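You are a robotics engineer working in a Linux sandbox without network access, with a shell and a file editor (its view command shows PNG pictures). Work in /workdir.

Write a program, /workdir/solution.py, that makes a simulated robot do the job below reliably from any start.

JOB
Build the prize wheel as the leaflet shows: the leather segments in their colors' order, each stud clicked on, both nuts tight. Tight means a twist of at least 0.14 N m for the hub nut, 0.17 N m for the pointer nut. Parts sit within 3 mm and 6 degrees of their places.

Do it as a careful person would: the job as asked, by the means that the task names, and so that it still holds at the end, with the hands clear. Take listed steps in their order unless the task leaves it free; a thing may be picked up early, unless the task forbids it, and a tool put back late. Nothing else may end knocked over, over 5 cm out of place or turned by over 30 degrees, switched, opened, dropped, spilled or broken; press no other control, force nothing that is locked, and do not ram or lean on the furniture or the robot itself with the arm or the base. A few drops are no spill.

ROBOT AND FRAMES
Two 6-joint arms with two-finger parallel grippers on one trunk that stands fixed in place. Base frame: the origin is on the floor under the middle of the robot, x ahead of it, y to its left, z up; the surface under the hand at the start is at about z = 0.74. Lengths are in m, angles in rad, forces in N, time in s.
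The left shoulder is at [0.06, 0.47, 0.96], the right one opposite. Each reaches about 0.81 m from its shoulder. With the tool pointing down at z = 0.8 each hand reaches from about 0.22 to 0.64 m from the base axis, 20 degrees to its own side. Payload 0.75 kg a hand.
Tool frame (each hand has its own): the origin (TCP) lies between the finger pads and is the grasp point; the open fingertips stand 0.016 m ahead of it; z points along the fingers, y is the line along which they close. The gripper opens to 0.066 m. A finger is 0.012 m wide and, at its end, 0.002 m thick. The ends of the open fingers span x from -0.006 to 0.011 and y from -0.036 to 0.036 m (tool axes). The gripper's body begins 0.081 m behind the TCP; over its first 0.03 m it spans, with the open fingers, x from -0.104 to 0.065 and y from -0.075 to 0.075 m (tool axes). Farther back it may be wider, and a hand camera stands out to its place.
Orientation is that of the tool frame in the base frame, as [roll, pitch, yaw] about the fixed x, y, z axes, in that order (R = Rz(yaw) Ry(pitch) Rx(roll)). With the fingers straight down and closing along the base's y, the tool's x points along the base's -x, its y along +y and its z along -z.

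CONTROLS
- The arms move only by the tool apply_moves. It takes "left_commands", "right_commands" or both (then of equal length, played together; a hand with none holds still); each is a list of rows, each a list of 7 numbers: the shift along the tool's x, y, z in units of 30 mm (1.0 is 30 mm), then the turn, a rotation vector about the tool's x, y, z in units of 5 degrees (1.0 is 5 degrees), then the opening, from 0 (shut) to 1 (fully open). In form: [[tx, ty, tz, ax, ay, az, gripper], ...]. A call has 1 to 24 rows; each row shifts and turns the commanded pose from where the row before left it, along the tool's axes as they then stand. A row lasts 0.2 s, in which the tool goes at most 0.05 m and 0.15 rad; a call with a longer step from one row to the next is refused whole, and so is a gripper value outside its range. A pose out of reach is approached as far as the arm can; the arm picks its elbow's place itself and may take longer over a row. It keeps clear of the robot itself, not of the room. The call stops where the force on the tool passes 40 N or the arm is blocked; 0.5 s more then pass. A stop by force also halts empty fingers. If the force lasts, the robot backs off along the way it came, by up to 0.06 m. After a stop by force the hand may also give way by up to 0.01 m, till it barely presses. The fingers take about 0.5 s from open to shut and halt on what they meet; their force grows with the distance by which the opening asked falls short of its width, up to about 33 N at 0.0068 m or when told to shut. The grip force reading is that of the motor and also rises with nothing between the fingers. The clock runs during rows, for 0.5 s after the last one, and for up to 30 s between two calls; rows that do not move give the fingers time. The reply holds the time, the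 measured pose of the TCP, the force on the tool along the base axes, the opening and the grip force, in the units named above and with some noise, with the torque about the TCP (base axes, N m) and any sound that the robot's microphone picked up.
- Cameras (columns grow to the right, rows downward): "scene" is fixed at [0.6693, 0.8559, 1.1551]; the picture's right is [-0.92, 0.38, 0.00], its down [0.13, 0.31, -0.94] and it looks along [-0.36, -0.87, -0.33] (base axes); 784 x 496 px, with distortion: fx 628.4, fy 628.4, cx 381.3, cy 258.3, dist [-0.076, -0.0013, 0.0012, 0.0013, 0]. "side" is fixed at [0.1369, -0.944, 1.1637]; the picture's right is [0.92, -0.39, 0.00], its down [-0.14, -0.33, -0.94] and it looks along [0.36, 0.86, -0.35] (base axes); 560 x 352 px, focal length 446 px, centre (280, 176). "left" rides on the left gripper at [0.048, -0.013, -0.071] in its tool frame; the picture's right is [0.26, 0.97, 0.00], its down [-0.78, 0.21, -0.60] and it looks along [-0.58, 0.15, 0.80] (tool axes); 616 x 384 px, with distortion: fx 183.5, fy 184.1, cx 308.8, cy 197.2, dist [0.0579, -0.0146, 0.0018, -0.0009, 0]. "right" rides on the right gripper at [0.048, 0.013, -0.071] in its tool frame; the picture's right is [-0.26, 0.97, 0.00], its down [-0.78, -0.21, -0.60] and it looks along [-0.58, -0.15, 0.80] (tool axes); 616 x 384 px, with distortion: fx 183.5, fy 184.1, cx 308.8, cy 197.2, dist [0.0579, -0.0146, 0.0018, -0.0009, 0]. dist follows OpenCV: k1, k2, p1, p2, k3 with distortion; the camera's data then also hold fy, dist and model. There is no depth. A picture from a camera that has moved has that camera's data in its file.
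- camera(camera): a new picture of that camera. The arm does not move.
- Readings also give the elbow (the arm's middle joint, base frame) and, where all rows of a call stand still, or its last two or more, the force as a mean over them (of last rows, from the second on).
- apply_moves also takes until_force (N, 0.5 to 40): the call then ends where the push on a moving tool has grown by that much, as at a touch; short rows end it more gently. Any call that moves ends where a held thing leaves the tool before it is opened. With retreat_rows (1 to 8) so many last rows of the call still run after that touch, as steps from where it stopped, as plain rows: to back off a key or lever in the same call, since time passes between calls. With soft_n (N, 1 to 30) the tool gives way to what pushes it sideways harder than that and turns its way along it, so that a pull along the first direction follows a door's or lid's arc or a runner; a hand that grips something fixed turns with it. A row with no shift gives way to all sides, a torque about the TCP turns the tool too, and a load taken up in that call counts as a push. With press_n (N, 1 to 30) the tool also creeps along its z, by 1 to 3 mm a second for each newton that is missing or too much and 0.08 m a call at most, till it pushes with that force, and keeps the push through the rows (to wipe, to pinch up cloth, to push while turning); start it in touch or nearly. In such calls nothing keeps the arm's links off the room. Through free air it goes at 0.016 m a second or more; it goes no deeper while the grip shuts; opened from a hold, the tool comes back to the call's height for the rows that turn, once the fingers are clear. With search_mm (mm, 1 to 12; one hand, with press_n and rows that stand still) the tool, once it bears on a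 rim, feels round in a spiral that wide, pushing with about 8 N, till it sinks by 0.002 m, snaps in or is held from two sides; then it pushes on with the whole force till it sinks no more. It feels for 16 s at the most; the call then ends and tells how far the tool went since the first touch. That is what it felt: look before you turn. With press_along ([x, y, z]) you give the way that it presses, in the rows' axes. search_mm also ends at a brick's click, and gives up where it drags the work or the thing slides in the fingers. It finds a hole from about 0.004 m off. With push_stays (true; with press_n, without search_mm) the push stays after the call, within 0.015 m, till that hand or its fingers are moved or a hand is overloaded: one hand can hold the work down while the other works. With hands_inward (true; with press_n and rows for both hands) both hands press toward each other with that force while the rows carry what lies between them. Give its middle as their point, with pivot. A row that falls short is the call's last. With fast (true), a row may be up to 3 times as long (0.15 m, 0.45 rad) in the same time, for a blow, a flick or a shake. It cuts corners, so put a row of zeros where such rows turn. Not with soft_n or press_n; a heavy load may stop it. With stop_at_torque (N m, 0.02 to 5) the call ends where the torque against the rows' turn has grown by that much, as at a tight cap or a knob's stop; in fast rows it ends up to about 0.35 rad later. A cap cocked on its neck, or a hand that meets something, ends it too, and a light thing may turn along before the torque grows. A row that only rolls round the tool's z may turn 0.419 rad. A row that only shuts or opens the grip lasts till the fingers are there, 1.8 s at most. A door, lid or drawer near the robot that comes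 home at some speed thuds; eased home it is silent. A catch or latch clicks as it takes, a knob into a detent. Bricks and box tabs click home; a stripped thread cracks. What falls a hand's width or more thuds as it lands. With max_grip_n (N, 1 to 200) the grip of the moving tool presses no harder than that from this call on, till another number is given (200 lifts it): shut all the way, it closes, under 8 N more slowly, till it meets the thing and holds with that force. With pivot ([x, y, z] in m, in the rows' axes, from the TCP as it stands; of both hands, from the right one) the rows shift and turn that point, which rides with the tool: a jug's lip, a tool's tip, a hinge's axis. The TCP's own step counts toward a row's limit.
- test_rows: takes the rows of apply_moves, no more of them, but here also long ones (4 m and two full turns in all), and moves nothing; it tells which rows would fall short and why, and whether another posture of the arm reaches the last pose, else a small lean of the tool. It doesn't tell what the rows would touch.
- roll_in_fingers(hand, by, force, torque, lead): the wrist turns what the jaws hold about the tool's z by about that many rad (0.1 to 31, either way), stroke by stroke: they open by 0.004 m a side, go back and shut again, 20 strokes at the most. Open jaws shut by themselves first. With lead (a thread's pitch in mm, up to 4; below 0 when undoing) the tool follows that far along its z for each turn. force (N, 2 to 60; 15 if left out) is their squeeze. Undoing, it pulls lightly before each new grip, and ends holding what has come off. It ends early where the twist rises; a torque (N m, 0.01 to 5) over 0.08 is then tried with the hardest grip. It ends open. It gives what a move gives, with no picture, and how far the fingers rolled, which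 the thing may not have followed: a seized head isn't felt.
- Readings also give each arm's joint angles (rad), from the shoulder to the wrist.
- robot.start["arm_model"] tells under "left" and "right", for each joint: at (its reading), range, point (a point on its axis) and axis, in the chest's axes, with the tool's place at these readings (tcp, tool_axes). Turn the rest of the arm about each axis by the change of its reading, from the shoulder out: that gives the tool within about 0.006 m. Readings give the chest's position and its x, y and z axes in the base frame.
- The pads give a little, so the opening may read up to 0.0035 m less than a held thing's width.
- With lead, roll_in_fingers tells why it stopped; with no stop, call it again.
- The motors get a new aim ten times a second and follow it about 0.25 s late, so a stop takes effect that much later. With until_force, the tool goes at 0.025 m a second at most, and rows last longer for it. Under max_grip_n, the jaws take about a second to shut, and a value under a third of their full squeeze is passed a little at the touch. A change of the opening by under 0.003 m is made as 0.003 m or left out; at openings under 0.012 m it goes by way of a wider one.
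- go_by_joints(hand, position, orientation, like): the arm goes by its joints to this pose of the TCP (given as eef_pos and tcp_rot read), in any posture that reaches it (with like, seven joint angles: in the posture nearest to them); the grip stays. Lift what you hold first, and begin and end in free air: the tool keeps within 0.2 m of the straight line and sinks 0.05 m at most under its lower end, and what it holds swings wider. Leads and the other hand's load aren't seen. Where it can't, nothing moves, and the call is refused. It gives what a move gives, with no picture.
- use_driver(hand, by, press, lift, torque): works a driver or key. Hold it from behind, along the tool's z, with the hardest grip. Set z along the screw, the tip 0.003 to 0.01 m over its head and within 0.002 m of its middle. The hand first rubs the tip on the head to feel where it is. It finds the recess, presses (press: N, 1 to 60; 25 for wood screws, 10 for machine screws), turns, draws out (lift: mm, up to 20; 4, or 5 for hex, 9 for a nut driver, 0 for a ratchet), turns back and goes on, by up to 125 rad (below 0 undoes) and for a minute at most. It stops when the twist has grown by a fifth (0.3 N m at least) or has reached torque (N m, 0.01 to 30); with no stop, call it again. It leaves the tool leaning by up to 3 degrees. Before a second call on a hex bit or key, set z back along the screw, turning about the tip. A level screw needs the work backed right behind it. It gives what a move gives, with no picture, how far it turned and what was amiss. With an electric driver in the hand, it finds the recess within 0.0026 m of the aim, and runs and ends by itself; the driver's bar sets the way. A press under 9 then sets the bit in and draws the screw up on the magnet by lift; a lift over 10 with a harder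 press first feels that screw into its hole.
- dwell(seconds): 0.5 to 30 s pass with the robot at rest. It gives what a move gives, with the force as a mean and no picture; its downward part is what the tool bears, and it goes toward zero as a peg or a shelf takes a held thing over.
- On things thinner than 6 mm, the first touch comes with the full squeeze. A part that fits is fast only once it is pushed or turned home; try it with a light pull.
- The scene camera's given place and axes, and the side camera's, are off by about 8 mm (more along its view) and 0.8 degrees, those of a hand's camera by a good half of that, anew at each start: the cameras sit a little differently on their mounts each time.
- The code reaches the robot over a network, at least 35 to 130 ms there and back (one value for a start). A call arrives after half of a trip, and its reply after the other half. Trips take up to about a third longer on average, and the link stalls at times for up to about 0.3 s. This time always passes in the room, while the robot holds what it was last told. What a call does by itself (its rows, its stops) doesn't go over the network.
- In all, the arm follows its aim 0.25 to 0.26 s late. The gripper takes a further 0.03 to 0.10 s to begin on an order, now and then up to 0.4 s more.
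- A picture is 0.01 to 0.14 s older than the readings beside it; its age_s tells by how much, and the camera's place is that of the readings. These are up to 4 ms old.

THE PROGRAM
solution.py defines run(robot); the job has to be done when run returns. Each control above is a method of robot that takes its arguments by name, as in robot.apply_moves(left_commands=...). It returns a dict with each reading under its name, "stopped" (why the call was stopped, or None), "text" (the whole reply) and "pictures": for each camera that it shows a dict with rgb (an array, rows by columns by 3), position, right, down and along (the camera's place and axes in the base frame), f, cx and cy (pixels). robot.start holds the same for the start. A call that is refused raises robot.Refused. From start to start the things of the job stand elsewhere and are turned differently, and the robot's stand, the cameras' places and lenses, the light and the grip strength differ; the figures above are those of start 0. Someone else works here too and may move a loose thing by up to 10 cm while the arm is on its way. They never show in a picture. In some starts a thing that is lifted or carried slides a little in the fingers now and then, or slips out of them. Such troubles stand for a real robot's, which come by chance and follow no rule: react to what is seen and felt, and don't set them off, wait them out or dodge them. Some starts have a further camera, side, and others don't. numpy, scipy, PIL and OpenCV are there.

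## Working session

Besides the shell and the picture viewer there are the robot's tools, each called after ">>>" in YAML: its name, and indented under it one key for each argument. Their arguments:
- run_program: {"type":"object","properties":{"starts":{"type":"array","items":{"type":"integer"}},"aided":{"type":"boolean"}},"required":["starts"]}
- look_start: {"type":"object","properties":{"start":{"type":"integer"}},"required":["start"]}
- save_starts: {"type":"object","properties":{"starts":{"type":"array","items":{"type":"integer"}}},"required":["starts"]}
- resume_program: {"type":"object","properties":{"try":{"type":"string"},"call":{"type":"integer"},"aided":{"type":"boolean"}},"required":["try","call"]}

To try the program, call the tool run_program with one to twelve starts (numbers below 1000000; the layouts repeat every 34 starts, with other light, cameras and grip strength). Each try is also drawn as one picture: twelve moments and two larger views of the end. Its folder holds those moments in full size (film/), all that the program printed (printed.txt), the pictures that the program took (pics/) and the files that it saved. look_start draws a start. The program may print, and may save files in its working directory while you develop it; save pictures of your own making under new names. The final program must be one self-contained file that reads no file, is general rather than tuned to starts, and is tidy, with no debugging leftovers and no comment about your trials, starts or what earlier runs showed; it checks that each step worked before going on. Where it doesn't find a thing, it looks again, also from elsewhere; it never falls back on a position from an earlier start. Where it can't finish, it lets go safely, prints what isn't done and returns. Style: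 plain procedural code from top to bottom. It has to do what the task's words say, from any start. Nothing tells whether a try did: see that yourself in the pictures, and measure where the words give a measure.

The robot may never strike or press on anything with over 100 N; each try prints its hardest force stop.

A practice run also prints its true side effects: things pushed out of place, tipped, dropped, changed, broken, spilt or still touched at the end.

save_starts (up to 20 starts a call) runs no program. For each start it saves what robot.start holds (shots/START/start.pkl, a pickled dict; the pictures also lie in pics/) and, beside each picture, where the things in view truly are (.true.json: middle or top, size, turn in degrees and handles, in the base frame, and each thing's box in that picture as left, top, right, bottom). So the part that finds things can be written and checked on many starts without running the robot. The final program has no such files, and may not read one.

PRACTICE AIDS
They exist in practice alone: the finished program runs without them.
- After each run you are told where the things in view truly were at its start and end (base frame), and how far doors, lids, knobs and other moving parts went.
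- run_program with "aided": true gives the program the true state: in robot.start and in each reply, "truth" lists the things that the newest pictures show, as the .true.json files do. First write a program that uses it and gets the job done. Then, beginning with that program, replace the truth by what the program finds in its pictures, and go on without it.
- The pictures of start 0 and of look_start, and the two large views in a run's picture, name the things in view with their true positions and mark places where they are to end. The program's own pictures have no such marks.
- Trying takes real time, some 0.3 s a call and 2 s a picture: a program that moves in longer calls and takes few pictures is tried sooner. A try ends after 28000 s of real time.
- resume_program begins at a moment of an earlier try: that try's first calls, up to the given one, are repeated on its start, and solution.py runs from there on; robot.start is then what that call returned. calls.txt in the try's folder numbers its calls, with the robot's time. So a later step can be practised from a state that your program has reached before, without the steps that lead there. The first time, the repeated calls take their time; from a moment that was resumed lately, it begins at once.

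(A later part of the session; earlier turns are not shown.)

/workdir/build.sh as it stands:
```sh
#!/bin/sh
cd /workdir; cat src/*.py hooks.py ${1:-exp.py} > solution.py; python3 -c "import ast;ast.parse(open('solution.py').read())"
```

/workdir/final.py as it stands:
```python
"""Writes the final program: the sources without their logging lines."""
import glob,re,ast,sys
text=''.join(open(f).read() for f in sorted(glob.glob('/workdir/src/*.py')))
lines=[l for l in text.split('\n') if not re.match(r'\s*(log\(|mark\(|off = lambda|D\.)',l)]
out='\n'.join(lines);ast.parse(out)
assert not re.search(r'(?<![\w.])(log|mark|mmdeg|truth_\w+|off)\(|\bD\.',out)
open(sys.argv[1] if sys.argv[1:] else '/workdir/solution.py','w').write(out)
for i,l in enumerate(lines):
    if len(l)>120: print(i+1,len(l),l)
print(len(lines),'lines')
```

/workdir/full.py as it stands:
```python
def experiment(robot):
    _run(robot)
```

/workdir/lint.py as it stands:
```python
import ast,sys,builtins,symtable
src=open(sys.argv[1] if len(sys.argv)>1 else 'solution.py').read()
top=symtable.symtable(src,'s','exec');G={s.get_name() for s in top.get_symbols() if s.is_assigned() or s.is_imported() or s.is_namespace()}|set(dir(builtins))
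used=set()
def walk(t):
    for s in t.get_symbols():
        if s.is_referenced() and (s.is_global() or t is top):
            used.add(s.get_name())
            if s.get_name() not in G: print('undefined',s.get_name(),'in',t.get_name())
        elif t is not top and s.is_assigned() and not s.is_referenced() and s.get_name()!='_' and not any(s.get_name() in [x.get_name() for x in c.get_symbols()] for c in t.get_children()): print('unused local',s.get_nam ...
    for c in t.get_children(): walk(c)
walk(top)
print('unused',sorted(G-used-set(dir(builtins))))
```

```bash
cd /workdir && ./build.sh full.py && python3 lint.py | tail -2 && python3 final.py /tmp/final.py && python3 t11.py runs/037_start292/st_survey.pkl 2>&1 | tail -5 | cut -c1-200
```

```text
unused local __getattr__ in Proxy
unused ['CUBE', 'load_state', 'os', 'run']
2484 lines
runs/037_start292/st_survey.pkl [92s] ASIDE cover right 1.59 [ 0.44 -0.46  0.75] ASIDE post right 1.1 [ 0.53 -0.48  0.75] ASIDE stud 2 right 0.83 [ 0.42 -0.35  0.75] ASIDE stud 3 right 0.76 [ 0.36 -0.
```

>>> run_program:
  starts: [288,325,327,328,329,331,332,333,334,335,337,338]
  aided: true

```text
start 288: the program ran to its end; ended at 3804 s after 2150 calls; force stops 0; side effects: none; picture: runs/038_start288/film.png
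truly, at the start (base frame, m): wheel plinth middle [0.428, -0.06, 0.8], turned -90.0 degrees; nylon bush middle [0.352, 0.165, 0.76], turned -90.0 degrees; wheel disc middle [0.541, 0.294, 0.769], turned 48.0 degrees; red leather segment middle [0.524, -0.245, 0.759], turned 0.0 degrees; cream leather segment middle [0.325, -0.362, 0.759], turned -157.0 degrees; blue leather segment middle [0.431, -0.245, 0.759], turned 0.0 degrees; yellow leather segment middle [0.587, -0.43, 0.759], turned 7.0 degrees; black leather segment middle [0.47, -0.392, 0.759], turned -107.0 degrees; green leather segment middle [0.338, -0.214, 0.759], turned 86.0 degrees; hub cover middle [0.43, 0.098, 0.761], turned -90.0 degrees; pointer post middle [0.335, 0.108, 0.782], turned -100.0 degrees; pointer arrow middle [0.528, 0.096, 0.757], turned 108.0 degrees; dome stud middle [0.332, 0.335, 0.759], turned -79.0 degrees; dome stud middle [0.279, 0.337, 0.759], turned 103.0 degrees; dome stud middle [0.267, 0.287, 0.759], turned 84.0 degrees; dome stud middle [0.268, -0.077, 0.759], turned -122.0 degrees
truly, at the end (base frame, m): wheel plinth middle [0.391, -0.157, 0.8], turned -88.0 degrees; nylon bush middle [0.363, -0.158, 0.78], turned 119.0 degrees; wheel disc middle [0.363, -0.158, 0.805], turned -150.0 degrees; red leather segment middle [0.425, -0.158, 0.803], turned -1.0 degrees; cream leather segment middle [0.394, -0.104, 0.803], turned 61.0 degrees; blue leather segment middle [0.332, -0.105, 0.803], turned 120.0 degrees; yellow leather segment middle [0.3, -0.158, 0.803], turned -180.0 degrees; black leather segment middle [0.332, -0.212, 0.803], turned -119.0 degrees; green leather segment middle [0.394, -0.211, 0.803], turned -60.0 degrees; hub cover middle [0.363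, -0.158, 0.821], turned 52.0 degrees; pointer post middle [0.489, -0.153, 0.802], turned -178.0 degrees; pointer arrow middle [0.466, -0.154, 0.837], turned -88.0 degrees; dome stud middle [0.297, -0.158, 0.818], turned 9.0 degrees; dome stud middle [0.33, -0.101, 0.818], turned 11.0 degrees; dome stud middle [0.396, -0.101, 0.818], turned 180.0 degrees; dome stud middle [0.33, -0.215, 0.818], turned -76.0 degrees
Mishap: the green does not find its pin.
Mishap: the stud 3 does not find its pin.
Mishap: the arrow has slid in the fingers.
The wheel is built.
calls 2150 pics 359 real 6185

start 325: the program ran to its end; ended at 2676 s after 1470 calls; force stops 0; side effects: none; picture: runs/038_start325/film.png
truly, at the start (base frame, m): wheel plinth middle [0.478, -0.06, 0.8], turned -90.0 degrees; nylon bush middle [0.402, 0.165, 0.76], turned -90.0 degrees; wheel disc middle [0.6, 0.288, 0.769], turned 99.0 degrees; red leather segment middle [0.581, -0.214, 0.759], turned -117.0 degrees; cream leather segment middle [0.346, -0.361, 0.759], turned 28.0 degrees; blue leather segment middle [0.481, -0.245, 0.759], turned 0.0 degrees; yellow leather segment middle [0.586, -0.436, 0.759], turned 123.0 degrees; black leather segment middle [0.485, -0.348, 0.759], turned -2.0 degrees; green leather segment middle [0.381, -0.254, 0.759], turned 88.0 degrees; hub cover middle [0.493, 0.09, 0.761], turned -59.0 degrees; pointer post middle [0.408, 0.098, 0.782], turned -90.0 degrees; pointer arrow middle [0.577, 0.098, 0.757], turned -90.0 degrees; dome stud middle [0.331, 0.368, 0.747], turned -175.0 degrees; dome stud middle [0.336, 0.317, 0.759], turned 148.0 degrees; dome stud middle [0.32, 0.141, 0.759], turned 152.0 degrees; dome stud middle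 [0.307, 0.091, 0.747], turned 153.0 degrees
truly, at the end (base frame, m): wheel plinth middle [0.436, -0.204, 0.8], turned -83.0 degrees; nylon bush middle [0.409, -0.207, 0.78], turned 67.0 degrees; wheel disc middle [0.409, -0.208, 0.805], turned -83.0 degrees; red leather segment middle [0.47, -0.199, 0.803], turned 6.0 degrees; cream leather segment middle [0.432, -0.15, 0.803], turned 67.0 degrees; blue leather segment middle [0.371, -0.158, 0.803], turned 128.0 degrees; yellow leather segment middle [0.347, -0.216, 0.803], turned -172.0 degrees; black leather segment middle [0.385, -0.264, 0.803], turned -113.0 degrees; green leather segment middle [0.446, -0.257, 0.803], turned -53.0 degrees; hub cover middle [0.409, -0.207, 0.821], turned 168.0 degrees; pointer post middle [0.533, -0.193, 0.802], turned -83.0 degrees; pointer arrow middle [0.51, -0.195, 0.837], turned -84.0 degrees; dome stud middle [0.449, -0.26, 0.818], turned -84.0 degrees; dome stud middle [0.383, -0.268, 0.818], turned 16.0 degrees; dome stud middle [0.474, -0.199, 0.818], turned 33.0 degrees; dome stud middle [0.434, -0.147, 0.818], turned 60.0 degrees
Mishap: the stud 6 does not find its pin.
The wheel is built.
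calls 1470 pics 278 real 4447

start 327: the program ran to its end; ended at 2738 s after 1543 calls; force stops 0; side effects: none; picture: runs/038_start327/film.png
truly, at the start (base frame, m): wheel plinth middle [0.478, 0.04, 0.8], turned -90.0 degrees; nylon bush middle [0.402, 0.265, 0.76], turned -90.0 degrees; wheel disc middle [0.54, 0.35, 0.769], turned -90.0 degrees; red leather segment middle [0.58, -0.131, 0.759], turned 122.0 degrees; cream leather segment middle [0.528, -0.259, 0.759], turned -156.0 degrees; blue leather segment middle [0.481, -0.145, 0.759], turned 0.0 degrees; yellow leather segment middle [0.513, -0.369, 0.759], turned 110.0 degrees; black leather segment middle [0.64, -0.295, 0.759], turned 31.0 degrees; green leather segment middle [0.338, -0.155, 0.759], turned 22.0 degrees; hub cover middle [0.48, 0.198, 0.761], turned -90.0 degrees; pointer post middle [0.408, 0.198, 0.782], turned -90.0 degrees; pointer arrow middle [0.574, 0.199, 0.757], turned -46.0 degrees; dome stud middle [0.307, 0.257, 0.747], turned -90.0 degrees; dome stud middle [0.414, 0.468, 0.747], turned -25.0 degrees; dome stud middle [0.453, 0.487, 0.748], turned 82.0 degrees; dome stud middle [0.327, 0.311, 0.759], turned -128.0 degrees
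truly, at the end (base frame, m): wheel plinth middle [0.426, -0.199, 0.8], turned -81.0 degrees; nylon bush middle [0.398, -0.203, 0.78], turned 127.0 degrees; wheel disc middle [0.399, -0.203, 0.805], turned 98.0 degrees; red leather segment middle [0.46, -0.194, 0.803], turned 8.0 degrees; cream leather segment middle [0.422, -0.145, 0.803], turned 68.0 degrees; blue leather segment middle [0.36, -0.153, 0.803], turned 128.0 degrees; yellow leather segment middle [0.337, -0.212, 0.803], turned -172.0 degrees; black leather segment middle [0.375, -0.26, 0.803], turned -111.0 degrees; green leather segment middle [0.437, -0.252, 0.803], turned -52.0 degrees; hub cover middle [0.398, -0.203, 0.821], turned -83.0 degrees; pointer post middle [0.522, -0.184, 0.802], turned -171.0 degrees; pointer arrow middle [0.499, -0.188, 0.837], turned -82.0 degrees; dome stud middle [0.374, -0.264, 0.818], turned 65.0 degrees; dome stud middle [0.439, -0.255, 0.818], turned -24.0 degrees; dome stud middle [0.333, -0.212, 0.818], turned -104.0 degrees; dome stud middle [0.358, -0.151, 0.818], turned 110.0 degrees
Mishap: the black is out of reach.
Mishap: the left arm was stopped in row 1 (left hand): the held thing left the tool.
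The wheel is built.
calls 1543 pics 304 real 4407

start 328: the program ran to its end; ended at 2492 s after 1390 calls; force stops 0; side effects: none; picture: runs/038_start328/film.png
truly, at the start (base frame, m): wheel plinth middle [0.478, 0.04, 0.8], turned -90.0 degrees; nylon bush middle [0.402, 0.265, 0.76], turned -90.0 degrees; wheel disc middle [0.54, 0.35, 0.769], turned -90.0 degrees; red leather segment middle [0.574, -0.145, 0.759], turned 0.0 degrees; cream leather segment middle [0.37, -0.296, 0.759], turned 85.0 degrees; blue leather segment middle [0.459, -0.156, 0.759], turned 131.0 degrees; yellow leather segment middle [0.642, -0.288, 0.759], turned -66.0 degrees; black leather segment middle [0.481, -0.27, 0.759], turned 0.0 degrees; green leather segment middle [0.343, -0.15, 0.759], turned -120.0 degrees; hub cover middle [0.504, 0.19, 0.761], turned -138.0 degrees; pointer post middle [0.386, 0.205, 0.782], turned 80.0 degrees; pointer arrow middle [0.598, 0.211, 0.757], turned -53.0 degrees; dome stud middle [0.348, 0.367, 0.759], turned 171.0 degrees; dome stud middle [0.306, 0.256, 0.747], turned -97.0 degrees; dome stud middle [0.34, 0.3, 0.759], turned -139.0 degrees; dome stud middle [0.306, 0.345, 0.747], turned 53.0 degrees
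truly, at the end (base frame, m): wheel plinth middle [0.434, -0.21, 0.8], turned -80.0 degrees; nylon bush middle [0.407, -0.215, 0.78], turned 158.0 degrees; wheel disc middle [0.406, -0.215, 0.805], turned 160.0 degrees; red leather segment middle [0.468, -0.204, 0.803], turned 10.0 degrees; cream leather segment middle [0.428, -0.157, 0.803], turned 70.0 degrees; blue leather segment middle [0.367, -0.167, 0.803], turned 130.0 degrees; yellow leather segment middle [0.345, -0.225, 0.803], turned -169.0 degrees; black leather segment middle [0.385, -0.273, 0.803], turned -111.0 degrees; green leather segment middle [0.446, -0.263, 0.803], turned -50.0 degrees; hub cover middle [0.407, -0.215, 0.821], turned -156.0 degrees; pointer post middle [0.53, -0.193, 0.802], turned 10.0 degrees; pointer arrow middle [0.507, -0.197, 0.837], turned -81.0 degrees; dome stud middle [0.472, -0.204, 0.818], turned 70.0 degrees; dome stud middle [0.449, -0.266, 0.818], turned 156.0 degrees; dome stud middle [0.364, -0.164, 0.818], turned 138.0 degrees; dome stud middle [0.341, -0.226, 0.818], turned -11.0 degrees
Mishap: the right arm was stopped in row 1 (right hand): the held thing left the tool.
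The wheel is built.
calls 1390 pics 252 real 4144

start 329: the program ran to its end; ended at 3877 s after 2297 calls; force stops 0; side effects: none; picture: runs/038_start329/film.png
truly, at the start (base frame, m): wheel plinth middle [0.428, -0.01, 0.8], turned -90.0 degrees; nylon bush middle [0.352, 0.215, 0.76], turned -90.0 degrees; wheel disc middle [0.528, 0.359, 0.769], turned -128.0 degrees; red leather segment middle [0.546, -0.208, 0.759], turned -11.0 degrees; cream leather segment middle [0.339, -0.404, 0.759], turned 170.0 degrees; blue leather segment middle [0.431, -0.195, 0.759], turned 0.0 degrees; yellow leather segment middle [0.544, -0.388, 0.759], turned 155.0 degrees; black leather segment middle [0.431, -0.32, 0.759], turned 0.0 degrees; green leather segment middle [0.312, -0.166, 0.759], turned 80.0 degrees; hub cover middle [0.43, 0.148, 0.761], turned -90.0 degrees; pointer post middle [0.358, 0.148, 0.782], turned -90.0 degrees; pointer arrow middle [0.534, 0.132, 0.757], turned -90.0 degrees; dome stud middle [0.3, 0.375, 0.759], turned -90.0 degrees; dome stud middle [0.283, 0.314, 0.759], turned 153.0 degrees; dome stud middle [0.29, 0.253, 0.759], turned 47.0 degrees; dome stud middle [0.302, 0.441, 0.747], turned -98.0 degrees
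truly, at the end (base frame, m): wheel plinth middle [0.398, -0.14, 0.8], turned -86.0 degrees; nylon bush middle [0.37, -0.142, 0.78], turned 2.0 degrees; wheel disc middle [0.37, -0.141, 0.805], turned 36.0 degrees; red leather segment middle [0.431, -0.135, 0.803], turned 6.0 degrees; cream leather segment middle [0.395, -0.084, 0.803], turned 66.0 degrees; blue leather segment middle [0.333, -0.091, 0.803], turned 126.0 degrees; yellow leather segment middle [0.308, -0.148, 0.803], turned -174.0 degrees; black leather segment middle [0.345, -0.199, 0.803], turned -114.0 degrees; green leather segment middle [0.407, -0.192, 0.803], turned -55.0 degrees; hub cover middle [0.37, -0.142, 0.821], turned 175.0 degrees; pointer post middle [0.495, -0.133, 0.802], turned -86.0 degrees; pointer arrow middle [0.472, -0.134, 0.837], turned -86.0 degrees; dome stud middle [0.331, -0.088, 0.818], turned -143.0 degrees; dome stud middle [0.436, -0.135, 0.818], turned 109.0 degrees; dome stud middle [0.409, -0.195, 0.818], turned -40.0 degrees; dome stud middle [0.343, -0.202, 0.818], turned 177.0 degrees
Mishap: the green does not find its pin.
Mishap: the black does not find its pin.
Mishap: the stud 1 is not where it was.
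Mishap: the stud 6 does not find its pin.
Mishap: the right arm was stopped in row 1 (right hand): the held thing left the tool.
The wheel is built.
calls 2297 pics 393 real 5817

start 331: the program ran to its end; ended at 3083 s after 1709 calls; force stops 0; side effects: none; picture: runs/038_start331/film.png
truly, at the start (base frame, m): wheel plinth middle [0.478, 0.04, 0.8], turned -90.0 degrees; nylon bush middle [0.401, 0.245, 0.76], turned 50.0 degrees; wheel disc middle [0.548, 0.454, 0.769], turned 0.0 degrees; red leather segment middle [0.562, -0.169, 0.759], turned 20.0 degrees; cream leather segment middle [0.356, -0.26, 0.759], turned -48.0 degrees; blue leather segment middle [0.481, -0.145, 0.759], turned 0.0 degrees; yellow leather segment middle [0.675, -0.229, 0.747], turned 62.0 degrees; black leather segment middle [0.515, -0.325, 0.759], turned 58.0 degrees; green leather segment middle [0.362, -0.166, 0.759], turned -94.0 degrees; hub cover middle [0.48, 0.198, 0.761], turned -90.0 degrees; pointer post middle [0.39, -0.083, 0.782], turned -72.0 degrees; pointer arrow middle [0.577, 0.198, 0.757], turned -90.0 degrees; dome stud middle [0.347, 0.28, 0.759], turned -143.0 degrees; dome stud middle [0.317, 0.32, 0.759], turned -95.0 degrees; dome stud middle [0.389, 0.438, 0.759], turned 59.0 degrees; dome stud middle [0.325, 0.455, 0.759], turned 136.0 degrees
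truly, at the end (base frame, m): wheel plinth middle [0.426, -0.226, 0.8], turned -79.0 degrees; nylon bush middle [0.399, -0.231, 0.78], turned 103.0 degrees; wheel disc middle [0.399, -0.232, 0.805], turned -139.0 degrees; red leather segment middle [0.459, -0.22, 0.803], turned 11.0 degrees; cream leather segment middle [0.418, -0.174, 0.803], turned 72.0 degrees; blue leather segment middle [0.357, -0.186, 0.803], turned 131.0 degrees; yellow leather segment middle [0.337, -0.244, 0.803], turned -169.0 degrees; black leather segment middle [0.378, -0.291, 0.803], turned -108.0 degrees; green leather segment middle [0.439, -0.278, 0.803], turned -49.0 degrees; hub cover middle [0.399, -0.232, 0.821], turned 95.0 degrees; pointer post middle [0.522, -0.207, 0.802], turned -79.0 degrees; pointer arrow middle [0.499, -0.212, 0.837], turned -79.0 degrees; dome stud middle [0.463, -0.219, 0.818], turned 157.0 degrees; dome stud middle [0.442, -0.281, 0.818], turned 131.0 degrees; dome stud middle [0.355, -0.182, 0.818], turned 29.0 degrees; dome stud middle [0.377, -0.294, 0.818], turned 66.0 degrees
Mishap: the stud 4 does not find its pin.
The wheel is built.
calls 1709 pics 299 real 5050

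start 332: the program ran to its end; ended at 2474 s after 1308 calls; force stops 0; side effects: none; picture: runs/038_start332/film.png
truly, at the start (base frame, m): wheel plinth middle [0.478, -0.16, 0.8], turned -90.0 degrees; nylon bush middle [0.402, 0.065, 0.76], turned -90.0 degrees; wheel disc middle [0.562, 0.2, 0.769], turned -97.0 degrees; red leather segment middle [0.554, -0.327, 0.759], turned 179.0 degrees; cream leather segment middle [0.36, -0.472, 0.759], turned -122.0 degrees; blue leather segment middle [0.481, -0.345, 0.759], turned 0.0 degrees; yellow leather segment middle [0.651, -0.481, 0.758], turned 41.0 degrees; black leather segment middle [0.481, -0.47, 0.759], turned 0.0 degrees; green leather segment middle [0.373, -0.348, 0.759], turned 117.0 degrees; hub cover middle [0.48, -0.002, 0.761], turned -90.0 degrees; pointer post middle [0.397, -0.022, 0.782], turned 78.0 degrees; pointer arrow middle [0.565, -0.018, 0.757], turned -113.0 degrees; dome stud middle [0.395, 0.302, 0.747], turned -3.0 degrees; dome stud middle [0.305, 0.13, 0.747], turned 90.0 degrees; dome stud middle [0.328, 0.255, 0.759], turned 119.0 degrees; dome stud middle [0.356, 0.195, 0.759], turned 167.0 degrees
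truly, at the end (base frame, m): wheel plinth middle [0.423, -0.243, 0.8], turned -88.0 degrees; nylon bush middle [0.395, -0.245, 0.78], turned 19.0 degrees; wheel disc middle [0.395, -0.244, 0.805], turned -29.0 degrees; red leather segment middle [0.457, -0.242, 0.803], turned 1.0 degrees; cream leather segment middle [0.425, -0.19, 0.803], turned 62.0 degrees; blue leather segment middle [0.363, -0.191, 0.803], turned 122.0 degrees; yellow leather segment middle [0.333, -0.246, 0.803], turned -178.0 degrees; black leather segment middle [0.366, -0.299, 0.803], turned -118.0 degrees; green leather segment middle [0.428, -0.297, 0.803], turned -60.0 degrees; hub cover middle [0.395, -0.244, 0.821], turned 46.0 degrees; pointer post middle [0.52, -0.24, 0.802], turned 2.0 degrees; pointer arrow middle [0.497, -0.241, 0.837], turned -88.0 degrees; dome stud middle [0.43, -0.3, 0.818], turned -80.0 degrees; dome stud middle [0.361, -0.188, 0.818], turned 130.0 degrees; dome stud middle [0.427, -0.186, 0.818], turned -141.0 degrees; dome stud middle [0.461, -0.243, 0.818], turned -71.0 degrees
Mishap: the green is not where it was.
The wheel is built.
calls 1308 pics 268 real 4018

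start 333: the program ran to its end; ended at 2825 s after 1703 calls; force stops 0; side effects: none; picture: runs/038_start333/film.png
truly, at the start (base frame, m): wheel plinth middle [0.478, -0.06, 0.8], turned -90.0 degrees; nylon bush middle [0.402, 0.165, 0.76], turned -90.0 degrees; wheel disc middle [0.54, 0.25, 0.769], turned -90.0 degrees; red leather segment middle [0.574, -0.245, 0.759], turned 0.0 degrees; cream leather segment middle [0.344, -0.442, 0.759], turned -52.0 degrees; blue leather segment middle [0.483, -0.27, 0.759], turned 77.0 degrees; yellow leather segment middle [0.619, -0.365, 0.759], turned -62.0 degrees; black leather segment middle [0.456, -0.392, 0.759], turned -103.0 degrees; green leather segment middle [0.388, -0.245, 0.759], turned 0.0 degrees; hub cover middle [0.48, 0.098, 0.761], turned -90.0 degrees; pointer post middle [0.408, 0.098, 0.782], turned -90.0 degrees; pointer arrow middle [0.577, 0.098, 0.757], turned -90.0 degrees; dome stud middle [0.344, 0.209, 0.759], turned -73.0 degrees; dome stud middle [0.32, 0.254, 0.759], turned 101.0 degrees; dome stud middle [0.361, 0.382, 0.747], turned 9.0 degrees; dome stud middle [0.316, 0.01, 0.759], turned 17.0 degrees
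truly, at the end (base frame, m): wheel plinth middle [0.43, -0.216, 0.8], turned -85.0 degrees; nylon bush middle [0.403, -0.219, 0.78], turned -55.0 degrees; wheel disc middle [0.402, -0.219, 0.805], turned 154.0 degrees; red leather segment middle [0.464, -0.213, 0.803], turned 5.0 degrees; cream leather segment middle [0.429, -0.162, 0.803], turned 64.0 degrees; blue leather segment middle [0.367, -0.168, 0.803], turned 124.0 degrees; yellow leather segment middle [0.34, -0.224, 0.803], turned -176.0 degrees; black leather segment middle [0.376, -0.275, 0.803], turned -117.0 degrees; green leather segment middle [0.437, -0.27, 0.803], turned -56.0 degrees; hub cover middle [0.402, -0.219, 0.821], turned -23.0 degrees; pointer post middle [0.527, -0.208, 0.802], turned -85.0 degrees; pointer arrow middle [0.645, 0.101, 0.757], turned -97.0 degrees; dome stud middle [0.374, -0.278, 0.818], turned 60.0 degrees; dome stud middle [0.337, -0.223, 0.818], turned 174.0 degrees; dome stud middle [0.431, -0.159, 0.818], turned -159.0 degrees; dome stud middle [0.365, -0.164, 0.818], turned -112.0 degrees
Mishap: the left arm was stopped in row 5 (left hand): the held thing left the tool.
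Mishap: the arrow is not where it was.
Mishap: the arrow is not where it was.
Mishap: the arrow is not where it was.
Mishap: the arrow is not where it was.
Mishap: the arrow is not where it was.
Mishap: the arrow is not where it was.
Stopped: the arrow is not where it was. Not done: arrow not mounted, pointer nut not mounted, red turned to the pointer.
calls 1703 pics 312 real 4375

start 334: the program ran to its end; ended at 2482 s after 1375 calls; force stops 0; side effects: none; picture: runs/038_start334/film.png
truly, at the start (base frame, m): wheel plinth middle [0.428, -0.01, 0.8], turned -90.0 degrees; nylon bush middle [0.369, 0.218, 0.76], turned -6.0 degrees; wheel disc middle [0.52, 0.335, 0.769], turned 102.0 degrees; red leather segment middle [0.518, -0.169, 0.759], turned -2.0 degrees; cream leather segment middle [0.306, -0.376, 0.759], turned 123.0 degrees; blue leather segment middle [0.413, -0.195, 0.759], turned 8.0 degrees; yellow leather segment middle [0.496, -0.314, 0.759], turned -146.0 degrees; black leather segment middle [0.629, -0.297, 0.747], turned -27.0 degrees; green leather segment middle [0.338, -0.195, 0.759], turned 0.0 degrees; hub cover middle [0.43, 0.148, 0.761], turned -90.0 degrees; pointer post middle [0.351, 0.172, 0.782], turned -5.0 degrees; pointer arrow middle [0.547, 0.152, 0.757], turned -48.0 degrees; dome stud middle [0.284, 0.319, 0.759], turned -26.0 degrees; dome stud middle [0.269, 0.248, 0.759], turned 150.0 degrees; dome stud middle [0.3, 0.283, 0.759], turned -90.0 degrees; dome stud middle [0.274, -0.021, 0.759], turned 155.0 degrees
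truly, at the end (base frame, m): wheel plinth middle [0.383, -0.149, 0.8], turned -84.0 degrees; nylon bush middle [0.355, -0.152, 0.78], turned -78.0 degrees; wheel disc middle [0.356, -0.152, 0.805], turned -85.0 degrees; red leather segment middle [0.418, -0.146, 0.803], turned 5.0 degrees; cream leather segment middle [0.382, -0.095, 0.803], turned 66.0 degrees; blue leather segment middle [0.32, -0.101, 0.803], turned 126.0 degrees; yellow leather segment middle [0.294, -0.158, 0.803], turned -175.0 degrees; black leather segment middle [0.329, -0.208, 0.803], turned -115.0 degrees; green leather segment middle [0.391, -0.203, 0.803], turned -55.0 degrees; hub cover middle [0.356, -0.152, 0.821], turned -115.0 degrees; pointer post middle [0.479, -0.139, 0.802], turned -84.0 degrees; pointer arrow middle [0.457, -0.141, 0.837], turned -84.0 degrees; dome stud middle [0.317, -0.098, 0.818], turned -9.0 degrees; dome stud middle [0.383, -0.092, 0.818], turned -13.0 degrees; dome stud middle [0.394, -0.206, 0.818], turned 16.0 degrees; dome stud middle [0.421, -0.146, 0.818], turned -109.0 degrees
The wheel is built.
calls 1375 pics 274 real 4300

start 335: the program ran to its end; ended at 2208 s after 1199 calls; force stops 0; side effects: none; picture: runs/038_start335/film.png
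truly, at the start (base frame, m): wheel plinth middle [0.525, -0.171, 0.8], turned -90.0 degrees; nylon bush middle [0.451, 0.054, 0.76], turned -90.0 degrees; wheel disc middle [0.589, 0.138, 0.769], turned -90.0 degrees; red leather segment middle [0.628, -0.365, 0.759], turned -79.0 degrees; cream leather segment middle [0.438, -0.581, 0.759], turned 74.0 degrees; blue leather segment middle [0.527, -0.356, 0.759], turned 0.0 degrees; yellow leather segment middle [0.596, -0.512, 0.759], turned -100.0 degrees; black leather segment middle [0.381, -0.442, 0.759], turned -66.0 degrees; green leather segment middle [0.44, -0.333, 0.759], turned 0.0 degrees; hub cover middle [0.528, -0.013, 0.761], turned -90.0 degrees; pointer post middle [0.457, -0.048, 0.782], turned -152.0 degrees; pointer arrow middle [0.607, -0.026, 0.757], turned -106.0 degrees; dome stud middle [0.376, 0.249, 0.759], turned -169.0 degrees; dome stud middle [0.366, 0.112, 0.759], turned 8.0 degrees; dome stud middle [0.484, 0.258, 0.747], turned 78.0 degrees; dome stud middle [0.383, 0.075, 0.759], turned -35.0 degrees
truly, at the end (base frame, m): wheel plinth middle [0.473, -0.299, 0.8], turned -79.0 degrees; nylon bush middle [0.446, -0.305, 0.78], turned -161.0 degrees; wheel disc middle [0.446, -0.305, 0.805], turned 102.0 degrees; red leather segment middle [0.507, -0.293, 0.803], turned 11.0 degrees; cream leather segment middle [0.466, -0.246, 0.803], turned 72.0 degrees; blue leather segment middle [0.405, -0.258, 0.803], turned 133.0 degrees; yellow leather segment middle [0.386, -0.317, 0.803], turned -168.0 degrees; black leather segment middle [0.427, -0.364, 0.803], turned -109.0 degrees; green leather segment middle [0.488, -0.351, 0.803], turned -49.0 degrees; hub cover middle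 [0.446, -0.305, 0.821], turned 158.0 degrees; pointer post middle [0.569, -0.28, 0.802], turned -169.0 degrees; pointer arrow middle [0.546, -0.285, 0.837], turned -79.0 degrees; dome stud middle [0.402, -0.256, 0.818], turned -9.0 degrees; dome stud middle [0.425, -0.368, 0.818], turned -179.0 degrees; dome stud middle [0.511, -0.292, 0.818], turned 137.0 degrees; dome stud middle [0.381, -0.318, 0.818], turned 51.0 degrees
Mishap: the stud 4 has slid in the fingers.
The wheel is built.
calls 1199 pics 249 real 3786

start 337: the program ran to its end; ended at 2538 s after 1416 calls; force stops 0; side effects: none; picture: runs/038_start337/film.png
truly, at the start (base frame, m): wheel plinth middle [0.497, -0.01, 0.8], turned -90.0 degrees; nylon bush middle [0.402, 0.215, 0.76], turned -90.0 degrees; wheel disc middle [0.595, 0.348, 0.769], turned 15.0 degrees; red leather segment middle [0.574, -0.195, 0.759], turned 0.0 degrees; cream leather segment middle [0.403, -0.418, 0.759], turned -7.0 degrees; blue leather segment middle [0.481, -0.195, 0.759], turned 0.0 degrees; yellow leather segment middle [0.594, -0.357, 0.759], turned -168.0 degrees; black leather segment middle [0.483, -0.377, 0.759], turned 179.0 degrees; green leather segment middle [0.388, -0.195, 0.759], turned 0.0 degrees; hub cover middle [0.513, 0.135, 0.761], turned 95.0 degrees; pointer post middle [0.408, 0.148, 0.782], turned -90.0 degrees; pointer arrow middle [0.583, 0.158, 0.757], turned -168.0 degrees; dome stud middle [0.305, 0.357, 0.747], turned 104.0 degrees; dome stud middle [0.277, 0.022, 0.747], turned 93.0 degrees; dome stud middle [0.332, 0.305, 0.759], turned 73.0 degrees; dome stud middle [0.307, -0.093, 0.747], turned 18.0 degrees
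truly, at the end (base frame, m): wheel plinth middle [0.421, -0.198, 0.8], turned -84.0 degrees; nylon bush middle [0.394, -0.2, 0.78], turned -54.0 degrees; wheel disc middle [0.394, -0.201, 0.805], turned -144.0 degrees; red leather segment middle [0.455, -0.193, 0.803], turned 5.0 degrees; cream leather segment middle [0.418, -0.143, 0.803], turned 66.0 degrees; blue leather segment middle [0.356, -0.15, 0.803], turned 126.0 degrees; yellow leather segment middle [0.331, -0.207, 0.803], turned -172.0 degrees; black leather segment middle [0.369, -0.257, 0.803], turned -112.0 degrees; green leather segment middle [0.43, -0.25, 0.803], turned -53.0 degrees; hub cover middle [0.394, -0.2, 0.821], turned -170.0 degrees; pointer post middle [0.518, -0.187, 0.802], turned -174.0 degrees; pointer arrow middle [0.496, -0.19, 0.837], turned -84.0 degrees; dome stud middle [0.367, -0.261, 0.818], turned 164.0 degrees; dome stud middle [0.433, -0.254, 0.818], turned 70.0 degrees; dome stud middle [0.459, -0.193, 0.818], turned -48.0 degrees; dome stud middle [0.328, -0.208, 0.818], turned 46.0 degrees
The wheel is built.
calls 1416 pics 284 real 4224

start 338: the program ran to its end; ended at 2840 s after 1566 calls; force stops 0; side effects: none; picture: runs/038_start338/film.png
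truly, at the start (base frame, m): wheel plinth middle [0.478, 0.04, 0.8], turned -90.0 degrees; nylon bush middle [0.402, 0.265, 0.76], turned -90.0 degrees; wheel disc middle [0.584, 0.409, 0.769], turned -138.0 degrees; red leather segment middle [0.574, -0.145, 0.759], turned 0.0 degrees; cream leather segment middle [0.36, -0.269, 0.759], turned 158.0 degrees; blue leather segment middle [0.481, -0.145, 0.759], turned 0.0 degrees; yellow leather segment middle [0.594, -0.367, 0.759], turned 30.0 degrees; black leather segment middle [0.445, -0.369, 0.759], turned 82.0 degrees; green leather segment middle [0.388, -0.145, 0.759], turned 0.0 degrees; hub cover middle [0.48, 0.198, 0.761], turned -90.0 degrees; pointer post middle [0.342, 0.166, 0.782], turned -93.0 degrees; pointer arrow middle [0.577, 0.198, 0.757], turned -90.0 degrees; dome stud middle [0.305, 0.438, 0.747], turned 107.0 degrees; dome stud middle [0.362, 0.286, 0.759], turned -9.0 degrees; dome stud middle [0.307, 0.221, 0.747], turned -90.0 degrees; dome stud middle [0.32, 0.315, 0.759], turned 150.0 degrees
truly, at the end (base frame, m): wheel plinth middle [0.429, -0.178, 0.8], turned -82.0 degrees; nylon bush middle [0.402, -0.182, 0.78], turned 36.0 degrees; wheel disc middle [0.401, -0.182, 0.805], turned 37.0 degrees; red leather segment middle [0.463, -0.174, 0.803], turned 9.0 degrees; cream leather segment middle [0.425, -0.124, 0.803], turned 67.0 degrees; blue leather segment middle [0.363, -0.133, 0.803], turned 127.0 degrees; yellow leather segment middle [0.339, -0.191, 0.803], turned -173.0 degrees; black leather segment middle [0.377, -0.239, 0.803], turned -112.0 degrees; green leather segment middle [0.438, -0.231, 0.803], turned -52.0 degrees; hub cover middle [0.401, -0.182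, 0.821], turned -74.0 degrees; pointer post middle [0.526, -0.164, 0.802], turned -82.0 degrees; pointer arrow middle [0.503, -0.167, 0.837], turned -82.0 degrees; dome stud middle [0.427, -0.121, 0.818], turned -170.0 degrees; dome stud middle [0.376, -0.243, 0.818], turned -15.0 degrees; dome stud middle [0.441, -0.235, 0.818], turned 20.0 degrees; dome stud middle [0.467, -0.174, 0.818], turned 85.0 degrees
Mishap: the right arm was stopped in row 1 (right hand): the held thing left the tool.
The wheel is built.
calls 1566 pics 282 real 4866
```

```bash
cd /workdir; ls runs/038_start333 | head -50; grep -n -i "arrow" runs/038_start333/log.txt | tail -80
```

```text
calls.txt
drives.pkl
film
film.png
log.txt
pics
printed.txt
snap001.pkl
snap002.pkl
snap003.pkl
snap004.pkl
snap005.pkl
snap006.pkl
snap007.pkl
snap008.pkl
snap009.pkl
snap010.pkl
snap011.pkl
snap012.pkl
snap013.pkl
snap014.pkl
snap015.pkl
snap016.pkl
snap017.pkl
snap018.pkl
snap019.pkl
snap020.pkl
snap021.pkl
snap022.pkl
snap023.pkl
snap024.pkl
snap025.pkl
snap026.pkl
snap027.pkl
snap028.pkl
snap029.pkl
snap030.pkl
snap031.pkl
snap032.pkl
snap033.pkl
snap034.pkl
snap035.pkl
snap036.pkl
snap037.pkl
snap038.pkl
snap039.pkl
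snap040.pkl
snap041.pkl
snap042.pkl
snap043.pkl
1488:[1615 2624] PLAN arrow None
1489:[1615 2624] RELAY arrow left 30 3.5594094188027117 [ 0.372 -0.031  0.752]
1500:[1628 2647] grasp arrow [-1.4 -1.1 -0.5 -0.  -0.1  0.2] short 1.1 way [ 0.  0. 20.]
1512:[1653 2700] located arrow [0.648 0.109 0.756] lean 17 T:[ 0. -9.  0.] y-95 t19 z[0.74, 0.772]
1513:[1653 2700] PLAN arrow None
1518:[1665 2722] located arrow [0.648 0.107 0.752] lean 12 T:[-3. -6.  5.] y-97 t20 z[0.74, 0.774]
1519:[1665 2722] PLAN arrow None
1521:[1667 2728] TROUBLE the arrow is not where it was 
1524:[1672 2742] located arrow [0.646 0.109 0.754] lean 11 T:[-1. -8.  3.] y-97 t20 z[0.74, 0.774]
1525:[1672 2742] PLAN arrow None
1527:[1674 2747] TROUBLE the arrow is not where it was 
1530:[1679 2760] located arrow [0.646 0.109 0.753] lean 11 T:[-1. -8.  4.] y-97 t20 z[0.74, 0.774]
1531:[1679 2760] PLAN arrow None
1533:[1681 2765] TROUBLE the arrow is not where it was 
1536:[1686 2778] located arrow [0.646 0.108 0.754] lean 12 T:[-1. -7.  3.] y-97 t20 z[0.74, 0.774]
1537:[1686 2778] PLAN arrow None
1539:[1688 2784] TROUBLE the arrow is not where it was 
1542:[1693 2796] located arrow [0.646 0.109 0.754] lean 11 T:[-1. -8.  3.] y-97 t20 z[0.74, 0.774]
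1543:[1693 2796] PLAN arrow None
1545:[1695 2802] TROUBLE the arrow is not where it was 
1548:[1700 2814] located arrow [0.646 0.109 0.753] lean 11 T:[-1. -8.  4.] y-97 t20 z[0.74, 0.774]
1549:[1700 2814] PLAN arrow None
1551:[1702 2820] TROUBLE the arrow is not where it was 
1557:    persist(mount, 'arrow')
1576:<run_path>.Trouble: the arrow is not where it was
```

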